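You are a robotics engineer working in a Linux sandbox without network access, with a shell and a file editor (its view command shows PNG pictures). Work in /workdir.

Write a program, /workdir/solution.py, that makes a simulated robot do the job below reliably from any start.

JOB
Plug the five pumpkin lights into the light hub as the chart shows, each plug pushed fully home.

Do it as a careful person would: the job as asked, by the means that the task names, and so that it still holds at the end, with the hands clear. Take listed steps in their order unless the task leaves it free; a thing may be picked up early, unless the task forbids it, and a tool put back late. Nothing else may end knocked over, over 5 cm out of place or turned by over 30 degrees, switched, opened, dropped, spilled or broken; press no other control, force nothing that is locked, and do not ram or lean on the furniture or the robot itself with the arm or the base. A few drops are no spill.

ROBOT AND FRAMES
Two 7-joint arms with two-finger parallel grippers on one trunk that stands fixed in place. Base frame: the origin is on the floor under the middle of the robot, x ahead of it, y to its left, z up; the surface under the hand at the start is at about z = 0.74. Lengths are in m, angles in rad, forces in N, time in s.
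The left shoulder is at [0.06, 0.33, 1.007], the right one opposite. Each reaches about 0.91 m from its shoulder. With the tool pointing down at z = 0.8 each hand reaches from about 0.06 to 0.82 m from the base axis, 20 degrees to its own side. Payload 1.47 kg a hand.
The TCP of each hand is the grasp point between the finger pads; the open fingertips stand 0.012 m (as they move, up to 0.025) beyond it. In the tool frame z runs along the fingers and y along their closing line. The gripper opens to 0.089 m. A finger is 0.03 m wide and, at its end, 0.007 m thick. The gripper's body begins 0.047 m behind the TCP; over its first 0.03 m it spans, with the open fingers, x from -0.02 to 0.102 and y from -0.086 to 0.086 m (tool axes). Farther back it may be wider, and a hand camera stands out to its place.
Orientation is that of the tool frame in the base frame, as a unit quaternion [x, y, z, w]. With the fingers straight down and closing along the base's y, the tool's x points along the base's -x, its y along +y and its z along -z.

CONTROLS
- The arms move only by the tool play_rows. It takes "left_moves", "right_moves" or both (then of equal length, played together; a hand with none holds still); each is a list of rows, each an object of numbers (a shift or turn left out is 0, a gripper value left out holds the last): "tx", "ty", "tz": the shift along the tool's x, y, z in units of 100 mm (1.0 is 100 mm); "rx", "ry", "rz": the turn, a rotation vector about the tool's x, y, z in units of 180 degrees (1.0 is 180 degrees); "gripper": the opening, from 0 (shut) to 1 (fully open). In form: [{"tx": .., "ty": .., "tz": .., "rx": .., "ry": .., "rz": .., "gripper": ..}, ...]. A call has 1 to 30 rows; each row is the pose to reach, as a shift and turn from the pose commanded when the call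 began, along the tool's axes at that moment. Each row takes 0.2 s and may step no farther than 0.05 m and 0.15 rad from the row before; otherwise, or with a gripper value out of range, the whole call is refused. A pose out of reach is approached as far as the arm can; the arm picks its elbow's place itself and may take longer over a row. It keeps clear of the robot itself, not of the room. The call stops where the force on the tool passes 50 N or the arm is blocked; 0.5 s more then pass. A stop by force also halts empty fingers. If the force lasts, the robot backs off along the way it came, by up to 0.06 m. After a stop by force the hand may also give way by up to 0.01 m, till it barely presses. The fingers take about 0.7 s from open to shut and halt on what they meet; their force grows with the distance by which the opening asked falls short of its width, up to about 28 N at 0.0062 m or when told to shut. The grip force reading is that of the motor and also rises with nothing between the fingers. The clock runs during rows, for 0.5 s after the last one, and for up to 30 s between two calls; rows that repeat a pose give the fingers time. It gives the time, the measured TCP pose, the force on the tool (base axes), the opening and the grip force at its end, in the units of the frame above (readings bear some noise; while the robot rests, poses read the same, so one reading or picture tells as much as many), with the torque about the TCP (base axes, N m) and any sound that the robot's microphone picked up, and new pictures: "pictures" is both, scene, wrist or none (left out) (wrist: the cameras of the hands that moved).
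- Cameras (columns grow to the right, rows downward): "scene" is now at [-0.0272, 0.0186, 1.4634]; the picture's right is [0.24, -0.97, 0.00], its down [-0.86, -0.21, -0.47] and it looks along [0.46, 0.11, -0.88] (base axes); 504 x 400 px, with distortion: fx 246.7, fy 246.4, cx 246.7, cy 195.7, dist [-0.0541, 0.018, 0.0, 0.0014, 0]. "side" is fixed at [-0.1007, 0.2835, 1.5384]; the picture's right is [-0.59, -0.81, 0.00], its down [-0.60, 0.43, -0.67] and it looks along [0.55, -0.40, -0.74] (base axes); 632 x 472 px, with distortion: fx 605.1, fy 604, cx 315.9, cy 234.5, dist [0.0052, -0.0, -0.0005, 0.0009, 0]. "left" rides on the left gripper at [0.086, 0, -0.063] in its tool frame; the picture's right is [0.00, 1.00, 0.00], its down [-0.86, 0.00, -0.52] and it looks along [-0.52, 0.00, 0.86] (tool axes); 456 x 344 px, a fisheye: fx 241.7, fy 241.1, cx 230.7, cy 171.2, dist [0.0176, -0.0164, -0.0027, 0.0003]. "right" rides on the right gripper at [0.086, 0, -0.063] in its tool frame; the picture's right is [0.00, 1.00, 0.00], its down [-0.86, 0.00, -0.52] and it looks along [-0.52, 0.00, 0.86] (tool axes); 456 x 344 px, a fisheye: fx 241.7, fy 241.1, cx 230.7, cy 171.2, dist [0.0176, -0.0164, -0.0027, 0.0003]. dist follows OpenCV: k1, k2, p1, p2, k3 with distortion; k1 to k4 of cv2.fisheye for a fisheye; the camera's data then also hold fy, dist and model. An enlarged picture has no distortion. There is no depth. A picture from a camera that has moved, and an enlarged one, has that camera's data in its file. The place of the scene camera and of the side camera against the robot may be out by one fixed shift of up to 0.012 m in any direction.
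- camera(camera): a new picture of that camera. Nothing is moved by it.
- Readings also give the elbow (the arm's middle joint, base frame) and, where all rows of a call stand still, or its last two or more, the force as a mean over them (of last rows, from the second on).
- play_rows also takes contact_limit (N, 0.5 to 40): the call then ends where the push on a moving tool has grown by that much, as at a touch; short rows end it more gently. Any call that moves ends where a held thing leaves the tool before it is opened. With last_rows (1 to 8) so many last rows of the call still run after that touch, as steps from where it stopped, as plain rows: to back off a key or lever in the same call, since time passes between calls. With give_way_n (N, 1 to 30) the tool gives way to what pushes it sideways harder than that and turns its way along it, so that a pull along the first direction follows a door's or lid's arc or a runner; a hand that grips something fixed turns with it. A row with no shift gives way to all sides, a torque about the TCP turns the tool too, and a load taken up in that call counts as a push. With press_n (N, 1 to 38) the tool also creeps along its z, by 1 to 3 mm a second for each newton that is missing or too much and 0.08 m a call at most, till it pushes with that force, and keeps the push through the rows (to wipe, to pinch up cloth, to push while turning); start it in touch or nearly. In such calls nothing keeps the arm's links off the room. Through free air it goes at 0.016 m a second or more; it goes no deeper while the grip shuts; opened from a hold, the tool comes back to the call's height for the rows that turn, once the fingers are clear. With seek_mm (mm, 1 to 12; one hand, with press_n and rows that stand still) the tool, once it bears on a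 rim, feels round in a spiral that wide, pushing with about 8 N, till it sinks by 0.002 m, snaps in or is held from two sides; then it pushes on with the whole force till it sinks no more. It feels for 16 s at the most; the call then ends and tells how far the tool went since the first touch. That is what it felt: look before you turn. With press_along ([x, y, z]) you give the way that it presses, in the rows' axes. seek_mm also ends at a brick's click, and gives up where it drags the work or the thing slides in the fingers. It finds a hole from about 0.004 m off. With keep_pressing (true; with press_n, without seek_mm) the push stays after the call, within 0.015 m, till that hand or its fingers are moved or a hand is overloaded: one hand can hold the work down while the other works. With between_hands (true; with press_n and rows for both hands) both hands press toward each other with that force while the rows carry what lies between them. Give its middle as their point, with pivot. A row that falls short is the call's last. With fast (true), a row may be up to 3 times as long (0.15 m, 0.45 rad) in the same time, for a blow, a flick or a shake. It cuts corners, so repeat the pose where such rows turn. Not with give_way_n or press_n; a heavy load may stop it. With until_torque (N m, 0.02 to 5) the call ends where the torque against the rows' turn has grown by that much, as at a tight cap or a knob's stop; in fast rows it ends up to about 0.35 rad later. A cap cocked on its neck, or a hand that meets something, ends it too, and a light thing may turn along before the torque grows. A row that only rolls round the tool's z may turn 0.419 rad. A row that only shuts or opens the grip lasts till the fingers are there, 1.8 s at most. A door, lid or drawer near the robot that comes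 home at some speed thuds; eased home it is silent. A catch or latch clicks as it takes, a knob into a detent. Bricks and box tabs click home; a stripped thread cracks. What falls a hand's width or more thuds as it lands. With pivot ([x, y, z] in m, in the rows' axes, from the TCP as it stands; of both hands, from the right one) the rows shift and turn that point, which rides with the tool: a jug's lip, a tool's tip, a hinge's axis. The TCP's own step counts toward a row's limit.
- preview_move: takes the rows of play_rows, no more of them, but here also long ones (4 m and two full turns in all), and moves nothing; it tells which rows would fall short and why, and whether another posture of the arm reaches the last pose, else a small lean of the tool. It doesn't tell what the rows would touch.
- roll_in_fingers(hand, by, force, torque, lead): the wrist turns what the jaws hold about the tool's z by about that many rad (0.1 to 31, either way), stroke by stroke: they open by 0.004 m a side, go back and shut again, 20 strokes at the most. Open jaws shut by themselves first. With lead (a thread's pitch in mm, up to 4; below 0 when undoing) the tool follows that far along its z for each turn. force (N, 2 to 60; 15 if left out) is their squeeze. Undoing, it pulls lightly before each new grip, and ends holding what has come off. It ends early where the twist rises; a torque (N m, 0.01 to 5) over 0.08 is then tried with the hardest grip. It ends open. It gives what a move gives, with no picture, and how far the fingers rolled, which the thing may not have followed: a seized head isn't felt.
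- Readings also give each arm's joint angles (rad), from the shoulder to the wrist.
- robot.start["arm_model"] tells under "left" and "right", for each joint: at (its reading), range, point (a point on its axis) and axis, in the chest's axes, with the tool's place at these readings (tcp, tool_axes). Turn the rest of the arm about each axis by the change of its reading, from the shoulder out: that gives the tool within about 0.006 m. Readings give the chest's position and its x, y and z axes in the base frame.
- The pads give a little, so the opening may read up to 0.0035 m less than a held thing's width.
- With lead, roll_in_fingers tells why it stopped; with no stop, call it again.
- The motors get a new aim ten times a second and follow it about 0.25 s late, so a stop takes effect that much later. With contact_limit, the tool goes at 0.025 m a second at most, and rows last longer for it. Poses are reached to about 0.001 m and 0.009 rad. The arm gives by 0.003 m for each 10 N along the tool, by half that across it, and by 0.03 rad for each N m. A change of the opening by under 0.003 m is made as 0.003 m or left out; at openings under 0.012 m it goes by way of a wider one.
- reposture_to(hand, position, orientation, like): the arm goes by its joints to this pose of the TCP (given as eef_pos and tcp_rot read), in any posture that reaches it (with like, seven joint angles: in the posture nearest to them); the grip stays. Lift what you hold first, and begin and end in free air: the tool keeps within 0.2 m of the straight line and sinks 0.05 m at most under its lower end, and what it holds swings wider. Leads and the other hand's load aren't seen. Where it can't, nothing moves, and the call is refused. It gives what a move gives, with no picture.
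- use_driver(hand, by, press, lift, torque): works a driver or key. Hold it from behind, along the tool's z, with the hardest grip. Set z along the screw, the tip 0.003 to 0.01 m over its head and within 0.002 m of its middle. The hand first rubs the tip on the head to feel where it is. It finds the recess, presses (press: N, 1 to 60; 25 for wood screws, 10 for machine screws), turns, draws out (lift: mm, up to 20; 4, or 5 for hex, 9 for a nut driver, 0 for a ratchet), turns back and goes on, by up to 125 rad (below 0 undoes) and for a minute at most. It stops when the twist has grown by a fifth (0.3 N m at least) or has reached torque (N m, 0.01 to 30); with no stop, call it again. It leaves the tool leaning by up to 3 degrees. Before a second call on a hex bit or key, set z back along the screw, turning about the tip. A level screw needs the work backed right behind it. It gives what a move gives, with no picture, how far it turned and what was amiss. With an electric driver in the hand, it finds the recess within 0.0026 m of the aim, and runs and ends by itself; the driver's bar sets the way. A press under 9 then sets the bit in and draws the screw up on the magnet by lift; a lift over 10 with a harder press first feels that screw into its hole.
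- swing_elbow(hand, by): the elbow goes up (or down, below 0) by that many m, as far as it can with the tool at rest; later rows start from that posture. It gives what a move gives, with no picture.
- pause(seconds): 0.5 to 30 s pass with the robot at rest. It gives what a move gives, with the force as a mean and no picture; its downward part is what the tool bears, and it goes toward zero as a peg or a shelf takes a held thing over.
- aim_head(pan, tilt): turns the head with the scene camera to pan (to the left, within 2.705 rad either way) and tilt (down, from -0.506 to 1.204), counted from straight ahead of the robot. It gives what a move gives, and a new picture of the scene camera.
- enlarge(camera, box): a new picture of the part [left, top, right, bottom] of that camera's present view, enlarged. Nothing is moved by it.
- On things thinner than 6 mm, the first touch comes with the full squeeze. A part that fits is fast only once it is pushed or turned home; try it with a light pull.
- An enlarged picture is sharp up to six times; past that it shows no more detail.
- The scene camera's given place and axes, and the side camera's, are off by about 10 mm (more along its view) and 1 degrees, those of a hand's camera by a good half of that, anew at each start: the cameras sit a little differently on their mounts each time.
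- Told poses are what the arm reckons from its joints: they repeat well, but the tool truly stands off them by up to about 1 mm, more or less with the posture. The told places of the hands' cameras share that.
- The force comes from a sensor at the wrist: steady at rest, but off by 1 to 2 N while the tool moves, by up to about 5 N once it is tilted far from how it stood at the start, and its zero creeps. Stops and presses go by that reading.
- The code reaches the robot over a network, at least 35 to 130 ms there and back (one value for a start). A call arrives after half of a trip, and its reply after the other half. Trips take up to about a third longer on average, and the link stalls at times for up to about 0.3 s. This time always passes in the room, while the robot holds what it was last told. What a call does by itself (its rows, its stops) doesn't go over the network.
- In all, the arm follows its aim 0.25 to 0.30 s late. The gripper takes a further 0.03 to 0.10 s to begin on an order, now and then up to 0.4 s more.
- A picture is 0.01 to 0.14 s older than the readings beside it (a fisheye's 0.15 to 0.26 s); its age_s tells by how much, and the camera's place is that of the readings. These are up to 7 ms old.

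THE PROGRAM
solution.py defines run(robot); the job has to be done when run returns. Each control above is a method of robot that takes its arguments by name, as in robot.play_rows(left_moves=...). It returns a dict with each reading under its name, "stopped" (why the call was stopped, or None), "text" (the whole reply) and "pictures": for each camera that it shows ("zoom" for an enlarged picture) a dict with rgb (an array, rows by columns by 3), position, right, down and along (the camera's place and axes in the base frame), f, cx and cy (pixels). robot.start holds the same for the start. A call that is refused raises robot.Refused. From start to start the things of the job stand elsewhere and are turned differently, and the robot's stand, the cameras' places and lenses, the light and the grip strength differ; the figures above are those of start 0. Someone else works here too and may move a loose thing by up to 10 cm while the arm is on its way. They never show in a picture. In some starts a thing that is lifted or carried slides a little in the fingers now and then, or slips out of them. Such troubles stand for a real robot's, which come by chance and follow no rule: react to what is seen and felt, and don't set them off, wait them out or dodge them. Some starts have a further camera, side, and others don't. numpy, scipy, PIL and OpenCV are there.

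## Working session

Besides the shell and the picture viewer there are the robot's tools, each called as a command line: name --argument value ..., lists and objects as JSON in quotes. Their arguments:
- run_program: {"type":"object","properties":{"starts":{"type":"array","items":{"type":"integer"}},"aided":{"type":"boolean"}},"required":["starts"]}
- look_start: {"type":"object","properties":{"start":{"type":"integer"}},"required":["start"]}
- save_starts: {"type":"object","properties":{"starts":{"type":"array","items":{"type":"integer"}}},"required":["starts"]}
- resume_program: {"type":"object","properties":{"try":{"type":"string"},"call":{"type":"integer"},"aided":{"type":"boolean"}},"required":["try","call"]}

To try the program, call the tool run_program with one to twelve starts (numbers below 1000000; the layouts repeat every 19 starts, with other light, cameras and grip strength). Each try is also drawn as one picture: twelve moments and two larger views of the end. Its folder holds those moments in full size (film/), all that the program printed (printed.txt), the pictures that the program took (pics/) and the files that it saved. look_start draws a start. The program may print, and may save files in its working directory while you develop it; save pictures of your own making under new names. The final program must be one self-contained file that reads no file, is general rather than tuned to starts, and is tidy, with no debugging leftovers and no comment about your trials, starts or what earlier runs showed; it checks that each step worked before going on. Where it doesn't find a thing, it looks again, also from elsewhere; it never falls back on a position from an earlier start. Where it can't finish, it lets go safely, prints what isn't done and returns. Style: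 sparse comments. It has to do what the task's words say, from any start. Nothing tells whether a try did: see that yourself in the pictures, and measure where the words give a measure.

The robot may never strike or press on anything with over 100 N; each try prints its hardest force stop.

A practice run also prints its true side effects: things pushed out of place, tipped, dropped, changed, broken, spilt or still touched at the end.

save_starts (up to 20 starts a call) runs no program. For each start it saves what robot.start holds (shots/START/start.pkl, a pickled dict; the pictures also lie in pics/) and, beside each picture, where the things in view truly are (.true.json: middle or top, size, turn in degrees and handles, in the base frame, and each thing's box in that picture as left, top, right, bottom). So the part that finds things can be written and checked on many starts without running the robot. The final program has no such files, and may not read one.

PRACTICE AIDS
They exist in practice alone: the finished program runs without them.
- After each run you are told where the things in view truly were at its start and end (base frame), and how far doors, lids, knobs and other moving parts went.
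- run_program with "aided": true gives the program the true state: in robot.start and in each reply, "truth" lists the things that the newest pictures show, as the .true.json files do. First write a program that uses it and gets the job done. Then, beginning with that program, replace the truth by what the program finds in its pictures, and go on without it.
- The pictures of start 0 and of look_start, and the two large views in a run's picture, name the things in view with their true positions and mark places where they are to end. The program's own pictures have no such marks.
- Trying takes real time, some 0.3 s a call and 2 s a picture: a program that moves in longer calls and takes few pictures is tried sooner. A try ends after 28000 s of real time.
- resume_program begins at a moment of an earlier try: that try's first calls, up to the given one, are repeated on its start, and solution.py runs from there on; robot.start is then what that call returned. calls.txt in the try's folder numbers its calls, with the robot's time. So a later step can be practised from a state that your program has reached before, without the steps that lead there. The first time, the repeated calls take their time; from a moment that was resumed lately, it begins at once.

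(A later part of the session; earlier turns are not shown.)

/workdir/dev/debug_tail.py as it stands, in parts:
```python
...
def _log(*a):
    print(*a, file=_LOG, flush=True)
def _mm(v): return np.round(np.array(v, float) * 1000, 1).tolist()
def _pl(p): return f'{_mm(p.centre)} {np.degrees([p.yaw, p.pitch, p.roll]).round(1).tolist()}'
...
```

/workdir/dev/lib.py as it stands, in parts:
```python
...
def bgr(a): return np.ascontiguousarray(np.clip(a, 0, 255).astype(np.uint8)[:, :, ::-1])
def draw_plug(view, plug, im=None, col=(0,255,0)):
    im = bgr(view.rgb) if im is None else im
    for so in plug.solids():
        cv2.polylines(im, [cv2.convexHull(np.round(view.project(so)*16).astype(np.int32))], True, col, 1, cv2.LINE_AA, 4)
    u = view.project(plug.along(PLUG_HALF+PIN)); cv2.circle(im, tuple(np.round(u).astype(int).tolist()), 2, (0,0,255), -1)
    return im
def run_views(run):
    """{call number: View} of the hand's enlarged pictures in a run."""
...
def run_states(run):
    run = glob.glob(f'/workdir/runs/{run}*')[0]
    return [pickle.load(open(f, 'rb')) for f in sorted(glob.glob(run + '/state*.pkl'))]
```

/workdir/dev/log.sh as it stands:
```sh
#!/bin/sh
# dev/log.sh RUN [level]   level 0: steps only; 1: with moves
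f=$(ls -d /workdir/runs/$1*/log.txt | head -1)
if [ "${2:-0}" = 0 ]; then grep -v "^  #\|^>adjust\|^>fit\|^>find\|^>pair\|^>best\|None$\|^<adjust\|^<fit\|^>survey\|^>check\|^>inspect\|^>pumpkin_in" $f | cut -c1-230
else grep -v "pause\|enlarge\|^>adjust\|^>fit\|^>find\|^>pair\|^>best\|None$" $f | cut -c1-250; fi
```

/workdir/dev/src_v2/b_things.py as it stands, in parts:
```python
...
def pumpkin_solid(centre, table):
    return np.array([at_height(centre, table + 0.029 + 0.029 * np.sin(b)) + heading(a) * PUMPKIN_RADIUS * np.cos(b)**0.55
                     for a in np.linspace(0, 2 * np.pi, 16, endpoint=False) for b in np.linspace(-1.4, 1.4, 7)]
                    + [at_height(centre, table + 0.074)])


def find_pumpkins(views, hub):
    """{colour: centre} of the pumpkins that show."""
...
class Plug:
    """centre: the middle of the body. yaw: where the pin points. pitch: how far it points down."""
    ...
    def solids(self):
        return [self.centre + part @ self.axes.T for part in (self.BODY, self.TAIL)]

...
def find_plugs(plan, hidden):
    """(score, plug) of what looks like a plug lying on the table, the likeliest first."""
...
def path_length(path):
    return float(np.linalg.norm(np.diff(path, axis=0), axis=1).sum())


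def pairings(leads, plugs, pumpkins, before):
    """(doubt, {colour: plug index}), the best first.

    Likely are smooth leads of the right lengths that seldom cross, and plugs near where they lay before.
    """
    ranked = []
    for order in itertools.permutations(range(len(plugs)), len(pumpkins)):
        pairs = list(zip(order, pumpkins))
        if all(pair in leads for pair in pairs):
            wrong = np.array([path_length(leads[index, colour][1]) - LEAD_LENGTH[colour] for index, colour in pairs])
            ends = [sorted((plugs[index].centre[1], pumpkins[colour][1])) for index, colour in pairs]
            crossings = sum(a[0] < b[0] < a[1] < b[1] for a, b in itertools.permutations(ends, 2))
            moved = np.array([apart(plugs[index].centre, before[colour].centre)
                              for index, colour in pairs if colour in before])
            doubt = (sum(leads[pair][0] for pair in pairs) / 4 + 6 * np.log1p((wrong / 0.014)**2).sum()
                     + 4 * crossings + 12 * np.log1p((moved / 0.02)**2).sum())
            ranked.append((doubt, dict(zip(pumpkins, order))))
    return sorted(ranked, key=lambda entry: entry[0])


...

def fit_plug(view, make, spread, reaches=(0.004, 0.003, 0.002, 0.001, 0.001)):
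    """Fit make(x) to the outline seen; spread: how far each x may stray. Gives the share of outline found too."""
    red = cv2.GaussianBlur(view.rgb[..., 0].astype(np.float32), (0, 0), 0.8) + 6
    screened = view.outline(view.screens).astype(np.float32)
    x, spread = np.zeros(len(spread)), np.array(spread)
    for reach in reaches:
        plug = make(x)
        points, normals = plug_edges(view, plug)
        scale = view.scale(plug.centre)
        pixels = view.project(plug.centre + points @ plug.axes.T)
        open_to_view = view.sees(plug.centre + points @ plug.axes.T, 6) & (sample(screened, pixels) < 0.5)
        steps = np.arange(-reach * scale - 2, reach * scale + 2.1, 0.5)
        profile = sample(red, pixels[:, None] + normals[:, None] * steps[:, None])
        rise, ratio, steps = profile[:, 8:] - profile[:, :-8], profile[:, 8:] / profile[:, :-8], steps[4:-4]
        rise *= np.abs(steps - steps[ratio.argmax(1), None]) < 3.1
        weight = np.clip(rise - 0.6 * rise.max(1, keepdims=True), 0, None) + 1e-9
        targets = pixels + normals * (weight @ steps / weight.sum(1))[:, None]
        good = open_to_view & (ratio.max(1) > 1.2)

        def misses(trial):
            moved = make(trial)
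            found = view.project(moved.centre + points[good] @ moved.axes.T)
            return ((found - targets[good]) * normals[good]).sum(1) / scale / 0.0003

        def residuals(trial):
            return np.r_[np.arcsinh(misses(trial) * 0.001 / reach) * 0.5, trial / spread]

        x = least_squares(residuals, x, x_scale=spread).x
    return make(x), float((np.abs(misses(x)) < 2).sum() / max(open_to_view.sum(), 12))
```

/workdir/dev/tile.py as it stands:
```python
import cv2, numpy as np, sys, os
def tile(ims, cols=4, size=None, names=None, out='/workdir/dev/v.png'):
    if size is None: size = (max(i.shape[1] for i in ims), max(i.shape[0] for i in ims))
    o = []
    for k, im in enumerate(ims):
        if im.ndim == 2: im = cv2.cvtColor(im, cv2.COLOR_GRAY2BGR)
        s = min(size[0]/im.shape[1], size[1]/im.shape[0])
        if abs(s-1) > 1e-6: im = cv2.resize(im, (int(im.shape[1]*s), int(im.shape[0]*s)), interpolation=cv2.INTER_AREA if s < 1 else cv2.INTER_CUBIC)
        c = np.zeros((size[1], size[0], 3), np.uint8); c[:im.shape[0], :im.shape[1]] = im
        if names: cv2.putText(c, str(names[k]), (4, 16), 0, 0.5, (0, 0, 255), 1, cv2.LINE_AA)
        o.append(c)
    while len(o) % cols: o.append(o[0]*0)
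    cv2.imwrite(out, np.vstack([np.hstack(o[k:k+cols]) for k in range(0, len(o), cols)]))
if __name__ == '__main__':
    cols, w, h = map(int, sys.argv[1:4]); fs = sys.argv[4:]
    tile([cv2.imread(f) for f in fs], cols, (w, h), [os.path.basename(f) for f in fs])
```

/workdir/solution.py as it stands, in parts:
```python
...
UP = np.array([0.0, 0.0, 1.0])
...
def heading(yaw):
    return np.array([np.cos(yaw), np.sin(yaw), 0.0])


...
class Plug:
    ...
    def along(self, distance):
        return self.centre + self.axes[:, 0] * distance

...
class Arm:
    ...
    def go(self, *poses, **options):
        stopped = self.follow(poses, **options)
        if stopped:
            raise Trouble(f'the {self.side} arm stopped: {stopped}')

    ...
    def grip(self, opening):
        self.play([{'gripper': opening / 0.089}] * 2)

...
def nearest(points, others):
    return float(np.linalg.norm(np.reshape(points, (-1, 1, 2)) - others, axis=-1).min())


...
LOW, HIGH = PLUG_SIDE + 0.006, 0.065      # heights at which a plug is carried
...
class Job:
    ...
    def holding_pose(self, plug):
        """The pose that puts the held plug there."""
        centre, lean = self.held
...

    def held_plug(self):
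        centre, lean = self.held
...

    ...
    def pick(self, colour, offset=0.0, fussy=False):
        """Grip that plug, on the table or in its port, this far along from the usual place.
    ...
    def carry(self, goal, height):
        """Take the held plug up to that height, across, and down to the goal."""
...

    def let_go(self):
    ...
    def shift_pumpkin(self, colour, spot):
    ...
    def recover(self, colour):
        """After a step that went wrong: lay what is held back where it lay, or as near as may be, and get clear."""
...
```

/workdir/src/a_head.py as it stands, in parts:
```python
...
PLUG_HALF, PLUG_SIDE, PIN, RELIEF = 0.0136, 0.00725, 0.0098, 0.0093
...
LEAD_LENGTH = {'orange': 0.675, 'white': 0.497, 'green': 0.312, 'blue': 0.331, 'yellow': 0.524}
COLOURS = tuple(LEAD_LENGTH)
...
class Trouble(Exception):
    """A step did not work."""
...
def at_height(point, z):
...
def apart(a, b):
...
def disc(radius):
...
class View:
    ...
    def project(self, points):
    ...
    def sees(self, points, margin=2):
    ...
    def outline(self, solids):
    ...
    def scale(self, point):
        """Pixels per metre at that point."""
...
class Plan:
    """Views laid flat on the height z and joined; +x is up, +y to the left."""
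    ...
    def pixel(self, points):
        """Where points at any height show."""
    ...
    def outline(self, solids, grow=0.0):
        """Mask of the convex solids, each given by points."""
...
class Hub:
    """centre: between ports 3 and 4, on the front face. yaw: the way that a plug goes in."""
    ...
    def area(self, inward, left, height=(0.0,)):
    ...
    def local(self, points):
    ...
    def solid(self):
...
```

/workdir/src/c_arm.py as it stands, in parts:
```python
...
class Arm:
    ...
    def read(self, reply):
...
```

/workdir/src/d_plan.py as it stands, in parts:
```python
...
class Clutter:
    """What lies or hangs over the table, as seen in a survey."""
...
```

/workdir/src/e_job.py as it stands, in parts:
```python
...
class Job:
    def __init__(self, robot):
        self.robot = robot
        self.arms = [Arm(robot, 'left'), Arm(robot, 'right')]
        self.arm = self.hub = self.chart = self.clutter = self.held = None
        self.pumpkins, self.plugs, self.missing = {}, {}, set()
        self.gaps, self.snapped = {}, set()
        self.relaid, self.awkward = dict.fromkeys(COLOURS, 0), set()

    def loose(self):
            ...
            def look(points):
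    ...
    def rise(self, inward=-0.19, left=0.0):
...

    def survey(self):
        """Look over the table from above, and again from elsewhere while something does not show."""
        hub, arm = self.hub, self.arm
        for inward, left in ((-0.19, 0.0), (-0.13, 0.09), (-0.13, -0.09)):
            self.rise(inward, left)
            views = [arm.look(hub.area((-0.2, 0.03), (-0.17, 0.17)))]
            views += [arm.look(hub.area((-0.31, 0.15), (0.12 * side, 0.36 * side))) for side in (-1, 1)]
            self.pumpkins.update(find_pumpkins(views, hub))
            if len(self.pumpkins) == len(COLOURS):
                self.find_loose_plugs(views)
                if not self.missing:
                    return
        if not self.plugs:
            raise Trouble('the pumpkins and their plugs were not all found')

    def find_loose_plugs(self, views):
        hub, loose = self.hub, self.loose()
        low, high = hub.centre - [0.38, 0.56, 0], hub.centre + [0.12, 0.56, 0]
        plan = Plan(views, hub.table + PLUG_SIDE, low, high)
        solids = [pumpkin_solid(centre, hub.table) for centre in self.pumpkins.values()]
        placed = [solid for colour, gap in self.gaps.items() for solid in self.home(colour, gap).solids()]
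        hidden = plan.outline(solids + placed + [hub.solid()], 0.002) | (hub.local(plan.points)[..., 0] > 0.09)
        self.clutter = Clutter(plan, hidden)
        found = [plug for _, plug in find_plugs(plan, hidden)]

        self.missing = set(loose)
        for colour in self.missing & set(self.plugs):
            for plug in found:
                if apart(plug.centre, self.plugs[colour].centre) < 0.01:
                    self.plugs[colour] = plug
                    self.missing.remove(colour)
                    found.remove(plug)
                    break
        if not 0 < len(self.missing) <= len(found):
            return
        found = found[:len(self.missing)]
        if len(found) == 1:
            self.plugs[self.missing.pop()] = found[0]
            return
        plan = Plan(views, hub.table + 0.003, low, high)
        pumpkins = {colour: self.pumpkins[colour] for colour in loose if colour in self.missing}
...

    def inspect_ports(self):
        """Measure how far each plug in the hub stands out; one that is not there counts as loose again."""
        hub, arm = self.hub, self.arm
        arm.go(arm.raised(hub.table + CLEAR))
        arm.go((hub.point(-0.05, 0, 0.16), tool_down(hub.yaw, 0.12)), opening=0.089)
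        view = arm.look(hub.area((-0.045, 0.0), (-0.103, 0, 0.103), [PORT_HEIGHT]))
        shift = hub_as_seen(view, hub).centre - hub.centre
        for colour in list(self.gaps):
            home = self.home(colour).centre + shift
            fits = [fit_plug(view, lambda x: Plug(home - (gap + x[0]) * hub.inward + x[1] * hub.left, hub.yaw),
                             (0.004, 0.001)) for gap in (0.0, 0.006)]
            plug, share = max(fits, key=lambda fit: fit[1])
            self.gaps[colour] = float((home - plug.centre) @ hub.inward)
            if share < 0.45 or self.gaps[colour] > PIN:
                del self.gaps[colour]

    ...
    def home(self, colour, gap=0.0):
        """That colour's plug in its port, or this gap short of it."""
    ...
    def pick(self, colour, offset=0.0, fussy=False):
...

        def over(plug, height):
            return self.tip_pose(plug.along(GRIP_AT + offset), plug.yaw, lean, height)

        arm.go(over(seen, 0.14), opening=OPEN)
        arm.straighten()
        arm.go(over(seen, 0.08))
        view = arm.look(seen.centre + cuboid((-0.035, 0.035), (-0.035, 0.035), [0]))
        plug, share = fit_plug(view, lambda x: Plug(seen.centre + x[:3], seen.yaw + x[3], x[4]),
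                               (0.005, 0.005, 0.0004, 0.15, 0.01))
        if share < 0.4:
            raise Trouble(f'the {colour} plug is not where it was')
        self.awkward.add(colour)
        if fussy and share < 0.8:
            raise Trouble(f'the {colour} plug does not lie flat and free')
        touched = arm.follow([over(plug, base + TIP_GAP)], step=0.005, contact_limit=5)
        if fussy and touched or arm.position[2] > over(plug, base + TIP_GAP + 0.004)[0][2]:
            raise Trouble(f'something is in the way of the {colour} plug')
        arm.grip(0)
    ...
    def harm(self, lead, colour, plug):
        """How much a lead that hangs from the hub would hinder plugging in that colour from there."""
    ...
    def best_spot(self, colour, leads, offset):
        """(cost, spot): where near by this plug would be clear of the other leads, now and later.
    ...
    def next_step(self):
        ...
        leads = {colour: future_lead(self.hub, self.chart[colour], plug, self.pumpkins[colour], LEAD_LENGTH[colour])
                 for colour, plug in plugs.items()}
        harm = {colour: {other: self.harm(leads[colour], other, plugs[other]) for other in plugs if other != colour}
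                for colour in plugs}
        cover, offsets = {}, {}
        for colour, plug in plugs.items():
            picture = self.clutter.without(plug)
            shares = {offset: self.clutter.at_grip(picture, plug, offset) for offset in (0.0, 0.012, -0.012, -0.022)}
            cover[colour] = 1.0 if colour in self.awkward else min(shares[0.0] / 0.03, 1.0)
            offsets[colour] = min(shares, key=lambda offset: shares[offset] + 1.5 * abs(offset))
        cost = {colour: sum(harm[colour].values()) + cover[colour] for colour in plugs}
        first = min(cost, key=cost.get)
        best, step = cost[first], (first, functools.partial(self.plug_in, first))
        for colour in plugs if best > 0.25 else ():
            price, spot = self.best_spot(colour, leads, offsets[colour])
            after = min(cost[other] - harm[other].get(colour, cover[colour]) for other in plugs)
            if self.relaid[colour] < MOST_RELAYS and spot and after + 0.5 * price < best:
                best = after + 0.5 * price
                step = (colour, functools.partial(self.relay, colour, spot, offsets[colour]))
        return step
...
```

View /workdir/dev/v.png

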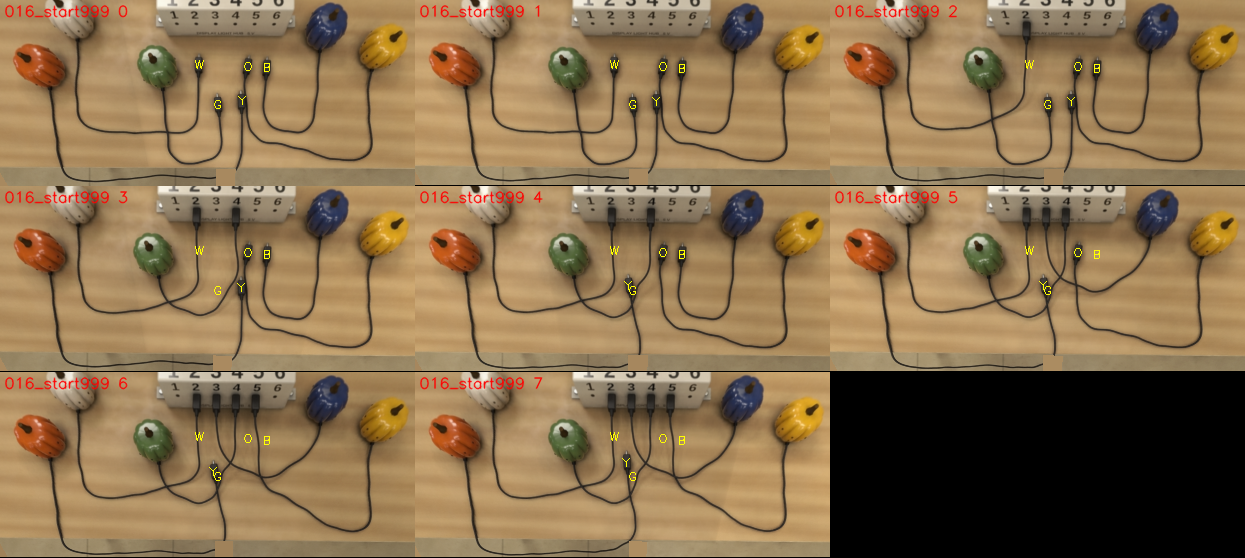

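```bash
cd /workdir && cat > dev/t12.py <<'EOF'
from lib import *
import re
run=sys.argv[1]; k=int(sys.argv[2]) if len(sys.argv)>2 else 0
V=run_views(run); st=run_states(run)[k]
ns=[n for n in V if n<=st['n']][-3:]; views=[V[n] for n in ns]; hub=Hub(*st['hub'])
j=Job.__new__(Job); j.hub=hub; j.gaps=st['gaps']; j.plugs={}; j.pumpkins=st['pumpkins']; j.chart=st['chart']; j.unsure=set()
_t=trace_leads; K={}
def trace_leads(plan,hidden,found,pumpkins):
    K.update(plan=plan,found=found); K['leads']=_t(plan,hidden,found,pumpkins); return K['leads']
_p=pairings
def pairings(*a):
    K['r']=_p(*a); return K['r']
j.find_loose_plugs(views)
ims=[]
for d,pr in K['r'][:2]:
    print(round(d),{c[0]:(i,round(K['leads'][i,c][0]),round(1000*(path_length(K['leads'][i,c][1])-LEAD_LENGTH[c]))) for c,i in pr.items()})
    im=bgr(K['plan'].rgb)
    for (c,i),col in zip(pr.items(),[(0,0,255),(255,255,255),(0,255,0),(255,0,0),(0,255,255)]):
        p=K['leads'][i,c][1]; px=K['plan'].pixel(np.c_[p,np.full(len(p),K['plan'].z)])
        cv2.polylines(im,[np.round(px).astype(np.int32)],False,col,1,cv2.LINE_AA)
    ims.append(im[100:,150:950])
cv2.imwrite('dev/v.png',np.vstack(ims))
EOF
python3 dev/t12.py 016_start999
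```

```text
Traceback (most recent call last):
  File "/workdir/dev/t12.py", line 15, in <module>
    for d,pr in K['r'][:2]:
                ~^^^^^
KeyError: 'r'
```

View /workdir/dev/v.png

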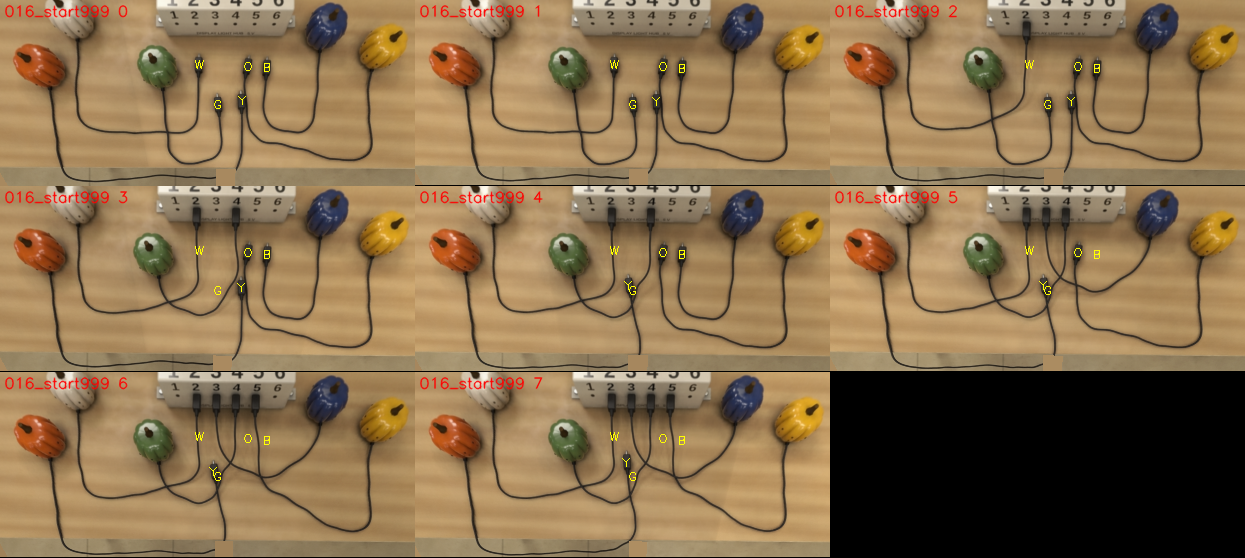

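```bash
cd /workdir && sed -i 's/^j.find_loose_plugs(views)/import lib; lib.pairings=pairings; lib.trace_leads=trace_leads\nj.find_loose_plugs(views)/' dev/t12.py && python3 dev/t12.py 016_start999
```

```text
158 {'o': (2, 147, 30), 'w': (1, 81, 1), 'g': (3, 80, -1), 'b': (0, 80, 1), 'y': (4, 90, -70)}
159 {'o': (4, 215, -36), 'w': (1, 81, 1), 'g': (3, 80, -1), 'b': (0, 80, 1), 'y': (2, 115, -2)}
```

View /workdir/dev/v.png

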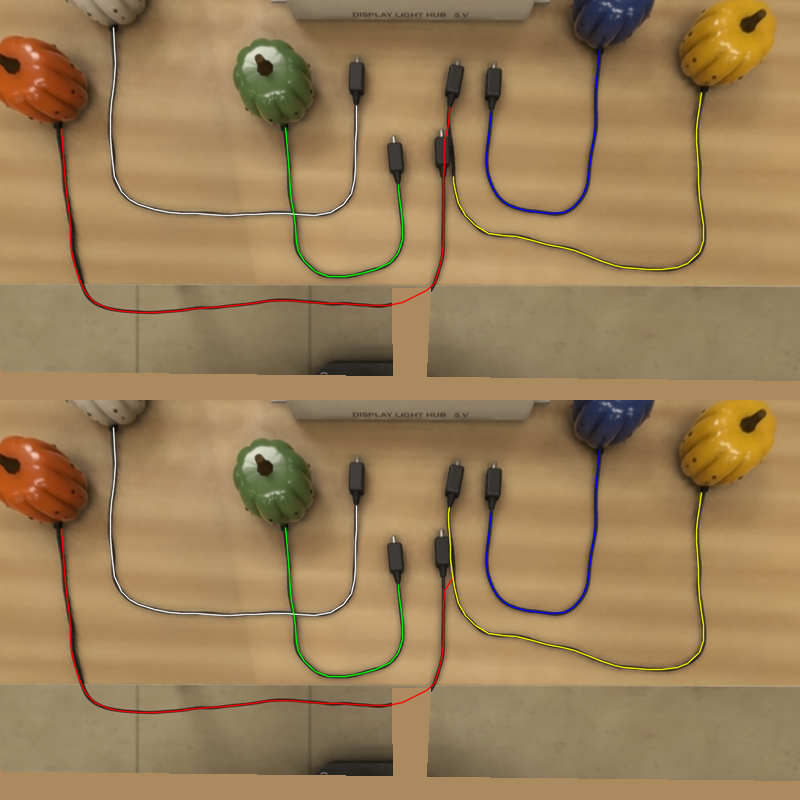

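```bash
cd /workdir && cat dev/t11.py; grep -h "<pairings" runs/01[3-6]*/log.txt | awk '{gsub(/[\[\],]/,""); printf "%d ", $4-$3}'; echo
```

```text
from lib import *
from multiprocessing import Pool
def one(r):
    V=run_views(r); out=[]
    for k,st in enumerate(run_states(r)):
        ns=[n for n in V if n<=st['n']][-3:]; hub=Hub(*st['hub']); views=[V[n] for n in ns]
        j=Job.__new__(Job); j.hub=hub; j.chart=st['chart']
        plan=Plan(views,hub.table+PLUG_SIDE,hub.centre-[0.38,0.56,0],hub.centre+[0.12,0.56,0])
        solids=[pumpkin_solid(c,hub.table) for c in st['pumpkins'].values()]
        placed=[s for c,g in st['gaps'].items() for s in j.home(c,g).solids()]
        hidden=plan.outline(solids+placed+[hub.solid()],0.002)|(hub.local(plan.points)[...,0]>0.09)
        f=find_plugs(plan,hidden); used=set()
        for c in COLOURS:
            t=V[ns[0]].info['truth'].get(c+' pumpkin plug')
            if c in st['gaps'] or not t: continue
            if not f: out.append((r,k,c,0,99,99)); continue
            i=min(range(len(f)),key=lambda i:apart(f[i][1].centre,t['centre'])); used.add(i)
            out.append((r,k,c,round(f[i][0],2),round(1000*apart(f[i][1].centre,t['centre'])),round(np.degrees(wrap(f[i][1].yaw-np.radians(t['yaw']+90))))))
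        out+=[(r,k,'FALSE',round(f[i][0],2),99,99) for i in range(len(f)) if i not in used]
    return out
if __name__=='__main__':
    R=[x for o in Pool(2).map(one,sys.argv[1:]) for x in o]
    print(len(R),'median score',np.median([x[3] for x in R]))
    for x in R:
        if x[3]<0.74 or x[4]>4 or abs(x[5])>8: print(*x)
34 32 46 53 0 0 37 40 0 0 0 38 48 45 0 34 60 77 38 33 63 78 63 38 65 35 31 39 59 47 45 49 74 36 65 67 36 63 80 71 53 0 38 113 37 1 
```

```bash
cd /workdir && python3 - <<'EOF'
def sub(path, old, new):
    s = open(path).read()
    assert s.count(old) == 1, (path, old, s.count(old))
    open(path, 'w').write(s.replace(old, new))
B, E = 'src/b_things.py', 'src/e_job.py'
open(B, 'a').write('''

def trued(views, plug):
    """The plug as its outline shows it in the sharpest of these views, if that is plain."""
    for view in sorted(views, key=lambda view: -view.scale(plug.centre)):
        if view.sees(np.vstack(plug.solids())).all():
            fitted, share = fit_plug(view, lambda x: Plug(plug.centre + [*x[:2], 0], plug.yaw + x[2]), (0.004, 0.004, 0.2))
            return fitted if share > 0.6 else plug
    return plug
''')
sub(E, "found = [plug for _, plug in find_plugs(plan, hidden)]", "found = [trued(views, plug) for _, plug in find_plugs(plan, hidden)]")
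sub('dev/t11.py', "f=find_plugs(plan,hidden); used", "f=[(s,trued(views,p)) for s,p in find_plugs(plan,hidden)]; used")
sub('dev/t11.py', "x[3]<0.74 or x[4]>4 or abs(x[5])>8", "x[3]<0.66 or x[4]>4 or abs(x[5])>4")
EOF
grep "<pairings" runs/01[3-6]*/log.txt | awk '{s=$0; gsub(/[\[\],]/,""); if ($4-$3<30) print s}' | cut -c1-120; nproc; python3 dev/t11.py $(cd runs; ls -d 015* 016*)
```

```text
runs/013_start4/log.txt:<pairings 0.0s []
runs/013_start4/log.txt:<pairings 0.0s []
runs/013_start7/log.txt:<pairings 0.0s []
runs/013_start7/log.txt:<pairings 0.0s []
runs/013_start7/log.txt:<pairings 0.0s []
runs/014_start11/log.txt:<pairings 0.0s []
runs/016_start992/log.txt:<pairings 0.0s []
runs/016_start999/log.txt:<pairings 0.0s [158, 159, 236]
2
481 median score 0.86
015_start29 5 FALSE 0.6 99 99
015_start30 2 orange 0.65 0 0
015_start30 3 orange 0.64 0 0
015_start30 12 FALSE 0.61 99 99
015_start32 6 blue 0.63 1 1
016_start999 0 orange 0.65 7 14
016_start999 3 orange 0.64 2 -1
016_start999 6 yellow 0.71 138 7
016_start999 7 yellow 0.85 126 3
```

```bash
cd /workdir && cat > dev/t13.py <<'EOF'
from lib import *
run='016_start999'; V=run_views(run); st=run_states(run)[0]
ns=[n for n in V if n<=st['n']][-3:]; views=[V[n] for n in ns]
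p=Plug(*st['plugs']['yellow']); ims=[]
for view in views:
    print(view.scale(p.centre), view.sees(np.vstack(p.solids())).all())
view=views[0]
for d in (0,-0.2,0.2):
    f,s=fit_plug(view, lambda x: Plug(p.centre + [*x[:2], 0], p.yaw +d+ x[2]), (0.004, 0.004, 0.2))
    print(f.centre,np.degrees(f.yaw),s)
    u=view.project(p.centre).astype(int); im=draw_plug(view,f)[u[1]-60:u[1]+60,u[0]-40:u[0]+40]
    ims.append(cv2.resize(im,None,fx=3,fy=3))
cv2.imwrite('dev/v.png',np.hstack(ims))
EOF
python3 dev/t13.py
```

```text
1252.942580218099 True
885.8345389830222 False
894.5330436779253 False
[ 0.53122206 -0.15801961  0.74859486] 20.322087758934813 0.43956043956043955
[ 0.53071648 -0.15791304  0.74859486] 18.872631541506504 0.46153846153846156
[ 0.53127172 -0.15801755  0.74859486] 20.546249032147823 0.45054945054945056
```

View /workdir/dev/v.png

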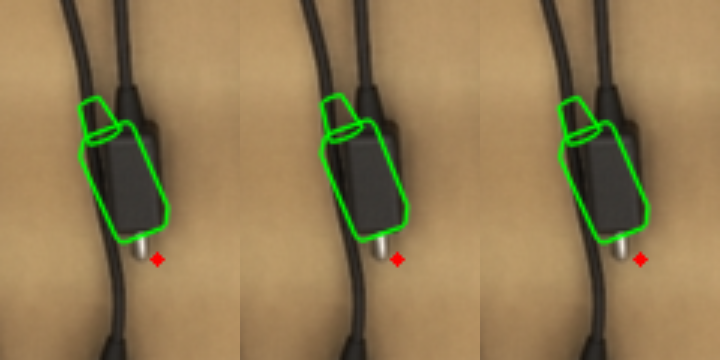

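```bash
cd /workdir && python3 - <<'EOF'
def sub(path, old, new):
    s = open(path).read()
    assert s.count(old) == 1, (path, old, s.count(old))
    open(path, 'w').write(s.replace(old, new))
B, E = 'src/b_things.py', 'src/e_job.py'
s = open(B).read()
s = s[:s.index("def trued")] + '''def fit_level_plug(view, guess):
    """(plug, share): the best fit to a level plug near this guess, also with a lead along its side."""
    fits = []
    for turn, aside in itertools.product((0, -0.25, 0.25), (0, -0.003, 0.003)):
        start = guess.centre + aside * guess.axes[:, 1]
        fits.append(fit_plug(view, lambda x: Plug(start + x[:3], guess.yaw + turn + x[3], x[4]),
                             (0.005, 0.005, 0.0004, 0.15, 0.01), 0.002 if fits else 0.004))
        if fits[-1][1] > 0.9:
            break
    return max(fits, key=lambda fit: fit[1])


def trued(views, plug):
    """The plug as its outline shows it in the sharpest of these views, if that is plain."""
    for view in sorted(views, key=lambda view: -view.scale(plug.centre)):
        if view.sees(np.vstack(plug.solids())).all():
            fitted, share = fit_level_plug(view, plug)
            return Plug(at_height(fitted.centre, plug.centre[2]), fitted.yaw) if share > 0.55 else plug
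    return plug
'''
s = s.replace("def fit_plug(view, make, spread, reaches=(0.004, 0.003, 0.002, 0.001, 0.001)):", "def fit_plug(view, make, spread, widest=0.004):")
s = s.replace("    for reach in reaches:\n", "    for reach in np.minimum((0.004, 0.003, 0.002, 0.001, 0.001), widest):\n")
open(B, 'w').write(s)
sub(E, """        plug, share = fit_plug(view, lambda x: Plug(seen.centre + x[:3], seen.yaw + x[3], x[4]),
                               (0.005, 0.005, 0.0004, 0.15, 0.01))
""", """        plug, share = fit_level_plug(view, seen)
""")
EOF
python3 dev/t11.py $(cd runs; ls -d 015* 016*); python3 dev/t12.py 016_start999
```

```text
481 median score 0.86
015_start29 5 FALSE 0.6 99 99
015_start30 2 orange 0.65 0 0
015_start30 3 orange 0.64 0 0
015_start30 12 FALSE 0.61 99 99
015_start32 6 blue 0.63 1 0
016_start999 0 orange 0.65 3 0
016_start999 3 orange 0.64 2 -1
016_start999 6 yellow 0.71 138 7
016_start999 7 yellow 0.85 126 3
131 {'o': (4, 113, -41), 'w': (1, 81, 2), 'g': (3, 80, -1), 'b': (0, 80, 2), 'y': (2, 99, -1)}
179 {'o': (2, 145, 32), 'w': (1, 81, 2), 'g': (3, 80, -1), 'b': (0, 80, 2), 'y': (4, 176, -68)}
```

```bash
cd /workdir && cat > dev/t14.py <<'EOF'
from lib import *
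import lib
from multiprocessing import Pool
def one(r):
    V=run_views(r); out=[]
    for k,st in enumerate(run_states(r)):
        ns=[n for n in V if n<=st['n']][-3:]; hub=Hub(*st['hub']); views=[V[n] for n in ns]
        j=Job.__new__(Job); j.hub=hub; j.chart=st['chart']
        plan=Plan(views,hub.table+PLUG_SIDE,hub.centre-[0.38,0.56,0],hub.centre+[0.12,0.56,0])
        solids=[pumpkin_solid(c,hub.table) for c in st['pumpkins'].values()]
        placed=[s for c,g in st['gaps'].items() for s in j.home(c,g).solids()]
        hidden=plan.outline(solids+placed+[hub.solid()],0.002)|(hub.local(plan.points)[...,0]>0.09)
        T=[t['centre'] for n,t in V[ns[0]].info['truth'].items() if n.endswith('plug')]
        for s,p in find_plugs(plan,hidden):
            sh=-1
            for view in sorted(views, key=lambda view: -view.scale(p.centre)):
                if view.sees(np.vstack(p.solids())).all(): sh=fit_level_plug(view,p)[1]; break
            out.append((r,k,min(apart(p.centre,t) for t in T)<0.012,round(float(s),2),round(sh,2)))
    return out
if __name__=='__main__':
    R=[x for o in Pool(2).map(one,sys.argv[1:]) for x in o]
    print(len(R))
    for x in R:
        if not x[2] or x[4]<0.8: print(*x)
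EOF
python3 dev/t14.py $(cd runs; ls -d 014* 015* 016*); dev/log.sh 016_start992 0 | head -4
```

```text
785
014_start11 0 True 0.7 0.75
014_start11 1 True 0.65 0.71
014_start11 2 True 0.65 0.71
014_start11 3 True 0.66 0.7
014_start12 7 False 0.57 0.49
015_start29 5 False 0.6 0.49
015_start30 0 True 0.66 0.7
015_start30 1 True 0.66 0.7
015_start30 2 True 0.65 0.7
015_start30 3 True 0.64 0.7
015_start30 4 True 0.82 0.72
015_start30 5 True 0.81 0.73
015_start30 12 False 0.61 0.66
016_start999 0 True 0.65 0.7
016_start999 1 True 0.66 0.7
016_start999 2 True 0.68 0.7
016_start999 3 True 0.64 0.7
<find_plugs 0.4s [np.float64(0.9), np.float64(0.87), np.float64(0.87), np.float64(0.87), np.float64(0.86)]
<pairings 0.0s []
<find_plugs 0.4s [np.float64(0.87), np.float64(0.87), np.float64(0.87), np.float64(0.84), np.float64(0.83)]
<pairings 0.0s [104, 142, 188]
```

```bash
cd /workdir && python3 - <<'EOF'
def sub(path, old, new):
    s = open(path).read()
    assert s.count(old) == 1, (path, old, s.count(old))
    open(path, 'w').write(s.replace(old, new))
B, E = 'src/b_things.py', 'src/e_job.py'
sub(B, """            doubt = (sum(leads[pair][0] for pair in pairs) / 4 + 6 * np.log1p((wrong / 0.014)**2).sum()
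                     + 4 * crossings + 12 * np.log1p((moved / 0.02)**2).sum())
""", """            wrong /= np.where(wrong < 0, 0.016, 0.009)     # a lead that hangs over the table's edge looks short
            doubt = (sum(leads[pair][0] for pair in pairs) / 4 + 9 * np.log1p(wrong**2).sum()
                     + 4 * crossings + 12 * np.log1p((moved / 0.02)**2).sum())
""")
s = open(E).read()
a, b = s.index("    def survey(self)"), s.index("    def inspect_ports")
s = s[:a] + '''    def survey(self):
        """Look over the table from above, and again from elsewhere while something does not show."""
        hub, arm = self.hub, self.arm
        for inward, left, least in ((-0.19, 0.0, 0.63), (-0.13, 0.09, 0.63), (-0.13, -0.09, 0.63), (-0.25, 0.0, 0.0)):
            self.rise(inward, left)
            views = [arm.look(hub.area((-0.2, 0.03), (-0.17, 0.17)))]
            views += [arm.look(hub.area((-0.31, 0.15), (0.08 * side, 0.38 * side))) for side in (-1, 1)]
            self.pumpkins.update(find_pumpkins(views, hub))
            if len(self.pumpkins) == len(COLOURS):
                self.find_loose_plugs(views, least)
                if not self.missing:
                    return
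        if not self.plugs:
            raise Trouble('the pumpkins and their plugs were not all found')

    def find_loose_plugs(self, views, least):
        """Find the loose plugs where they were, or else anew, by their leads, among those that score this much."""
        hub = self.hub
        low, high = hub.centre - [0.38, 0.56, 0], hub.centre + [0.12, 0.56, 0]
        plan = Plan(views, hub.table + PLUG_SIDE, low, high)
        solids = [pumpkin_solid(centre, hub.table) for centre in self.pumpkins.values()]
        placed = [solid for colour, gap in self.gaps.items() for solid in self.home(colour, gap).solids()]
        hidden = plan.outline(solids + placed + [hub.solid()], 0.002) | (hub.local(plan.points)[..., 0] > 0.09)
        self.clutter = Clutter(plan, hidden)

        self.missing, strangers = set(self.loose()), []
        for score, plug in find_plugs(plan, hidden):
            plug = trued(views, plug)
            for colour in self.missing & set(self.plugs):
                if apart(plug.centre, self.plugs[colour].centre) < 0.01:
                    self.plugs[colour] = plug
                    self.missing.remove(colour)
                    break
            else:
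                strangers += [plug] if score > least else []
        if len(strangers) < len(self.missing):
            return
        colours = [colour for colour in self.loose() if colour in self.missing | self.unsure]
        found = strangers[:len(self.missing)] + [self.plugs[colour] for colour in colours if colour not in self.missing]
        if len(colours) > 1:
            plan = Plan(views, hub.table + 0.003, low, high)
            hidden = plan.outline(solids + [plug.solids()[0] for plug in found], 0.001)
            hidden |= ~plan.seen & (cv2.dilate(plan.seen.astype(np.uint8), disc(40)) > 0)
            pumpkins = {colour: self.pumpkins[colour] for colour in colours}
            before = {colour: plug for colour, plug in self.plugs.items() if colour not in self.unsure}
            ranked = pairings(trace_leads(plan, hidden, found, pumpkins), found, pumpkins, before)
            if not ranked:
                return
            lowest, best = ranked[0]
            found = [found[best[colour]] for colour in colours]
            self.unsure = {colour for doubt, other in ranked for colour in colours
                           if doubt < lowest + 25 and other[colour] != best[colour]}
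        self.plugs.update(zip(colours, found))
        self.missing.clear()

''' + s[b:]
open(E, 'w').write(s)
sub(E, "        self.pumpkins, self.plugs, self.missing = {}, {}, set()\n", "        self.pumpkins, self.plugs, self.missing, self.unsure = {}, {}, set(), set()\n")
sub(E, """            cover[colour] = 1.0 if colour in self.awkward else min(shares[0.0] / 0.03, 1.0)
""", """            cover[colour] = 1.0 if colour in self.awkward else min(shares[0.0] / 0.03, 1.0)
""")
sub(E, """        cost = {colour: sum(harm[colour].values()) + cover[colour] for colour in plugs}
""", """        for colour in sorted(self.unsure & set(plugs), key=lambda colour: (self.relaid[colour], cover[colour])):
            spot = self.best_spot(colour, leads, offsets[colour])[1]
            if spot and self.relaid[colour] < 2:
                return colour, functools.partial(self.relay, colour, spot, offsets[colour])
        self.unsure.clear()
        cost = {colour: sum(harm[colour].values()) + cover[colour] for colour in plugs}
""")
sub('dev/t12.py', "j.find_loose_plugs(views)", "j.find_loose_plugs(views,0.63); print(j.unsure)")
EOF
cat > dev/t7.py <<'EOF'
from lib import *
import lib
from multiprocessing import Pool
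_p=pairings
def one(run):
    V=run_views(run); out=[]
    for k,st in enumerate(run_states(run)):
        ns=[n for n in V if n<=st['n']][-3:]; views=[V[n] for n in ns]; hub=Hub(*st['hub'])
        j=Job.__new__(Job); j.hub=hub; j.gaps=st['gaps']; j.plugs={}; j.pumpkins=st['pumpkins']; j.chart=st['chart']; j.unsure=set()
        if len(j.loose())<2: continue
        K={}
        def pairings(*a): K['r']=_p(*a); return K['r']
        lib.pairings=pairings
        j.find_loose_plugs(views,0.63)
        T=V[ns[0]].info['truth']; r=K.get('r',[])
        ok=all(apart(p.centre,T[c+' pumpkin plug']['centre'])<0.012 for c,p in j.plugs.items() if c+' pumpkin plug' in T)
        out.append((run,k,ok,len(j.missing),round(r[1][0]-r[0][0]) if len(r)>1 else 999))
    return out
if __name__=='__main__':
    R=[x for o in Pool(2).map(one,sys.argv[1:]) for x in o]
    print(len(R),'first margins',[x[4] for x in R if x[1]==0])
    for x in R:
        if not x[2] or x[3] or x[4]<25: print(*x)
EOF
time python3 dev/t7.py $(cd runs; ls -d 015* 016*)
```

```text
123 first margins [56, 50, 61, 86, 54, 71, 61, 104, 57, 84, 74, 58, 93, 107, 98, 81, 61, 149, 58, 63]
016_start990 4 True 0 12
real	1m49.569s
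user	3m10.289s
sys	0m6.005s
```

```bash
cd /workdir && cat > dev/sabotage.py <<'EOF'


# ---- development only: disturbances
import copy as _copy
_S = {}
_carry, _next = Job.carry, Job.next_step
def _setup(j):
    if not _S:
        r = np.random.default_rng(int(abs(j.robot.start['left_eef_pos'][0] + 3 * j.robot.start['right_eef_pos'][1]) * 1e5) + int(j.hub.centre[0] * 1e6))
        _S.update(r=r, carry=0, step=0, drops=set(r.choice(5, 2, replace=False).tolist()), moves=set(r.choice(6, 2, replace=False).tolist()), busy=False)
def _carry2(j, goal, height):
    _setup(j)
    if height == HIGH and goal.centre[2] > j.hub.table + 0.03 and not _S['busy']:
        _S['carry'] += 1
        if _S['carry'] - 1 in _S['drops']:
            a = j.held_plug(); f = _S['r'].uniform(0, 1); z = _S['r'].choice([0.03, HIGH, HIGH, HIGH])
            if z < HIGH: f = 0
            b = goal.centre + min(0.0, -0.045 - j.hub.local(goal.centre)[0]) * j.hub.inward
            j.arm.go(j.holding_pose(Plug(at_height(a.centre, j.hub.table + z), a.yaw)), j.holding_pose(Plug(at_height(a.centre + f * (b - a.centre), j.hub.table + z), a.yaw + f * (goal.yaw - a.yaw))), step=0.015)
            j.arm.grip(0.022); j.arm.grip(0)
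            _log('>SABOTAGE drop', round(f, 2), z)
            raise Trouble('dev: dropped')
    return _carry(j, goal, height)
def _next2(j):
    _setup(j)
    out = _next(j)
    _S['step'] += 1
    if _S['step'] - 1 in _S['moves']:
        r = _S['r']; _S['busy'] = True
        saved = _copy.deepcopy((j.plugs, j.relaid, j.awkward))
        colour = out[0] if r.uniform() < 0.6 else r.choice(j.loose())
        try:
            if r.uniform() < 0.75 and colour in j.loose():
                p = j.plugs[colour]
                for _ in range(500):
                    spot = Plug(p.centre + r.uniform(0.04, 0.1) * heading(r.uniform(0, 6.28)), p.yaw + r.uniform(-0.5, 0.5))
                    if (-0.19 < j.hub.local(spot.centre)[0] < -0.045 and abs(spot.yaw) < 0.6 and min(apart(spot.centre, c) for c in j.pumpkins.values()) > 0.07
                            and min([apart(spot.centre, j.plugs[c].centre) for c in j.loose() if c != colour] + [1]) > 0.035
                            and min([apart(spot.centre, j.home(c).along(-0.02)) for c in j.gaps] + [1]) > 0.05
                            and apart(spot.centre, j.pumpkins[colour]) < LEAD_LENGTH[colour] - 0.07):
                        _log('>SABOTAGE plug', colour, _pl(spot))
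                        j.pick(colour); j.carry(Plug(spot.centre + 0.004 * UP, spot.yaw), 0.04); j.let_go()
                        break
            else:
                colour = r.choice(['green', 'blue']); p = j.pumpkins[colour]
                for _ in range(500):
                    spot = p + r.uniform(0.04, 0.09) * heading(r.uniform(0, 6.28)); way = np.linspace(p, spot, 6)[1:, :2]
                    if (-0.16 < j.hub.local(spot)[0] < -0.05 and nearest(way, [c[:2] for k, c in j.pumpkins.items() if k != colour]) > 0.085
                            and nearest(way, [(j.plugs[c] if c in j.loose() else j.home(c)).centre[:2] for c in COLOURS]) > 0.075):
                        _log('>SABOTAGE pumpkin', colour, _mm(spot))
                        j.shift_pumpkin(colour, spot)
                        break
        except Trouble as e:
            _log('>SABOTAGE failed', e); j.recover(colour)
        j.plugs, j.relaid, j.awkward = saved
        j.rise(); _S['busy'] = False
        _log('>SABOTAGE over')
    return out
Job.carry, Job.next_step = _carry2, _next2
EOF
cat > dev/build.sh <<'EOF'
#!/bin/sh
cd /workdir
cat src/[a-y]_*.py > solution.py
[ "$1" = final ] || cat dev/debug_tail.py >> solution.py
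[ "$1" = sabotage ] && cat dev/sabotage.py >> solution.py
python3 -m py_compile solution.py && wc -l solution.py
EOF
dev/build.sh sabotage
```

```text
1390 solution.py
```

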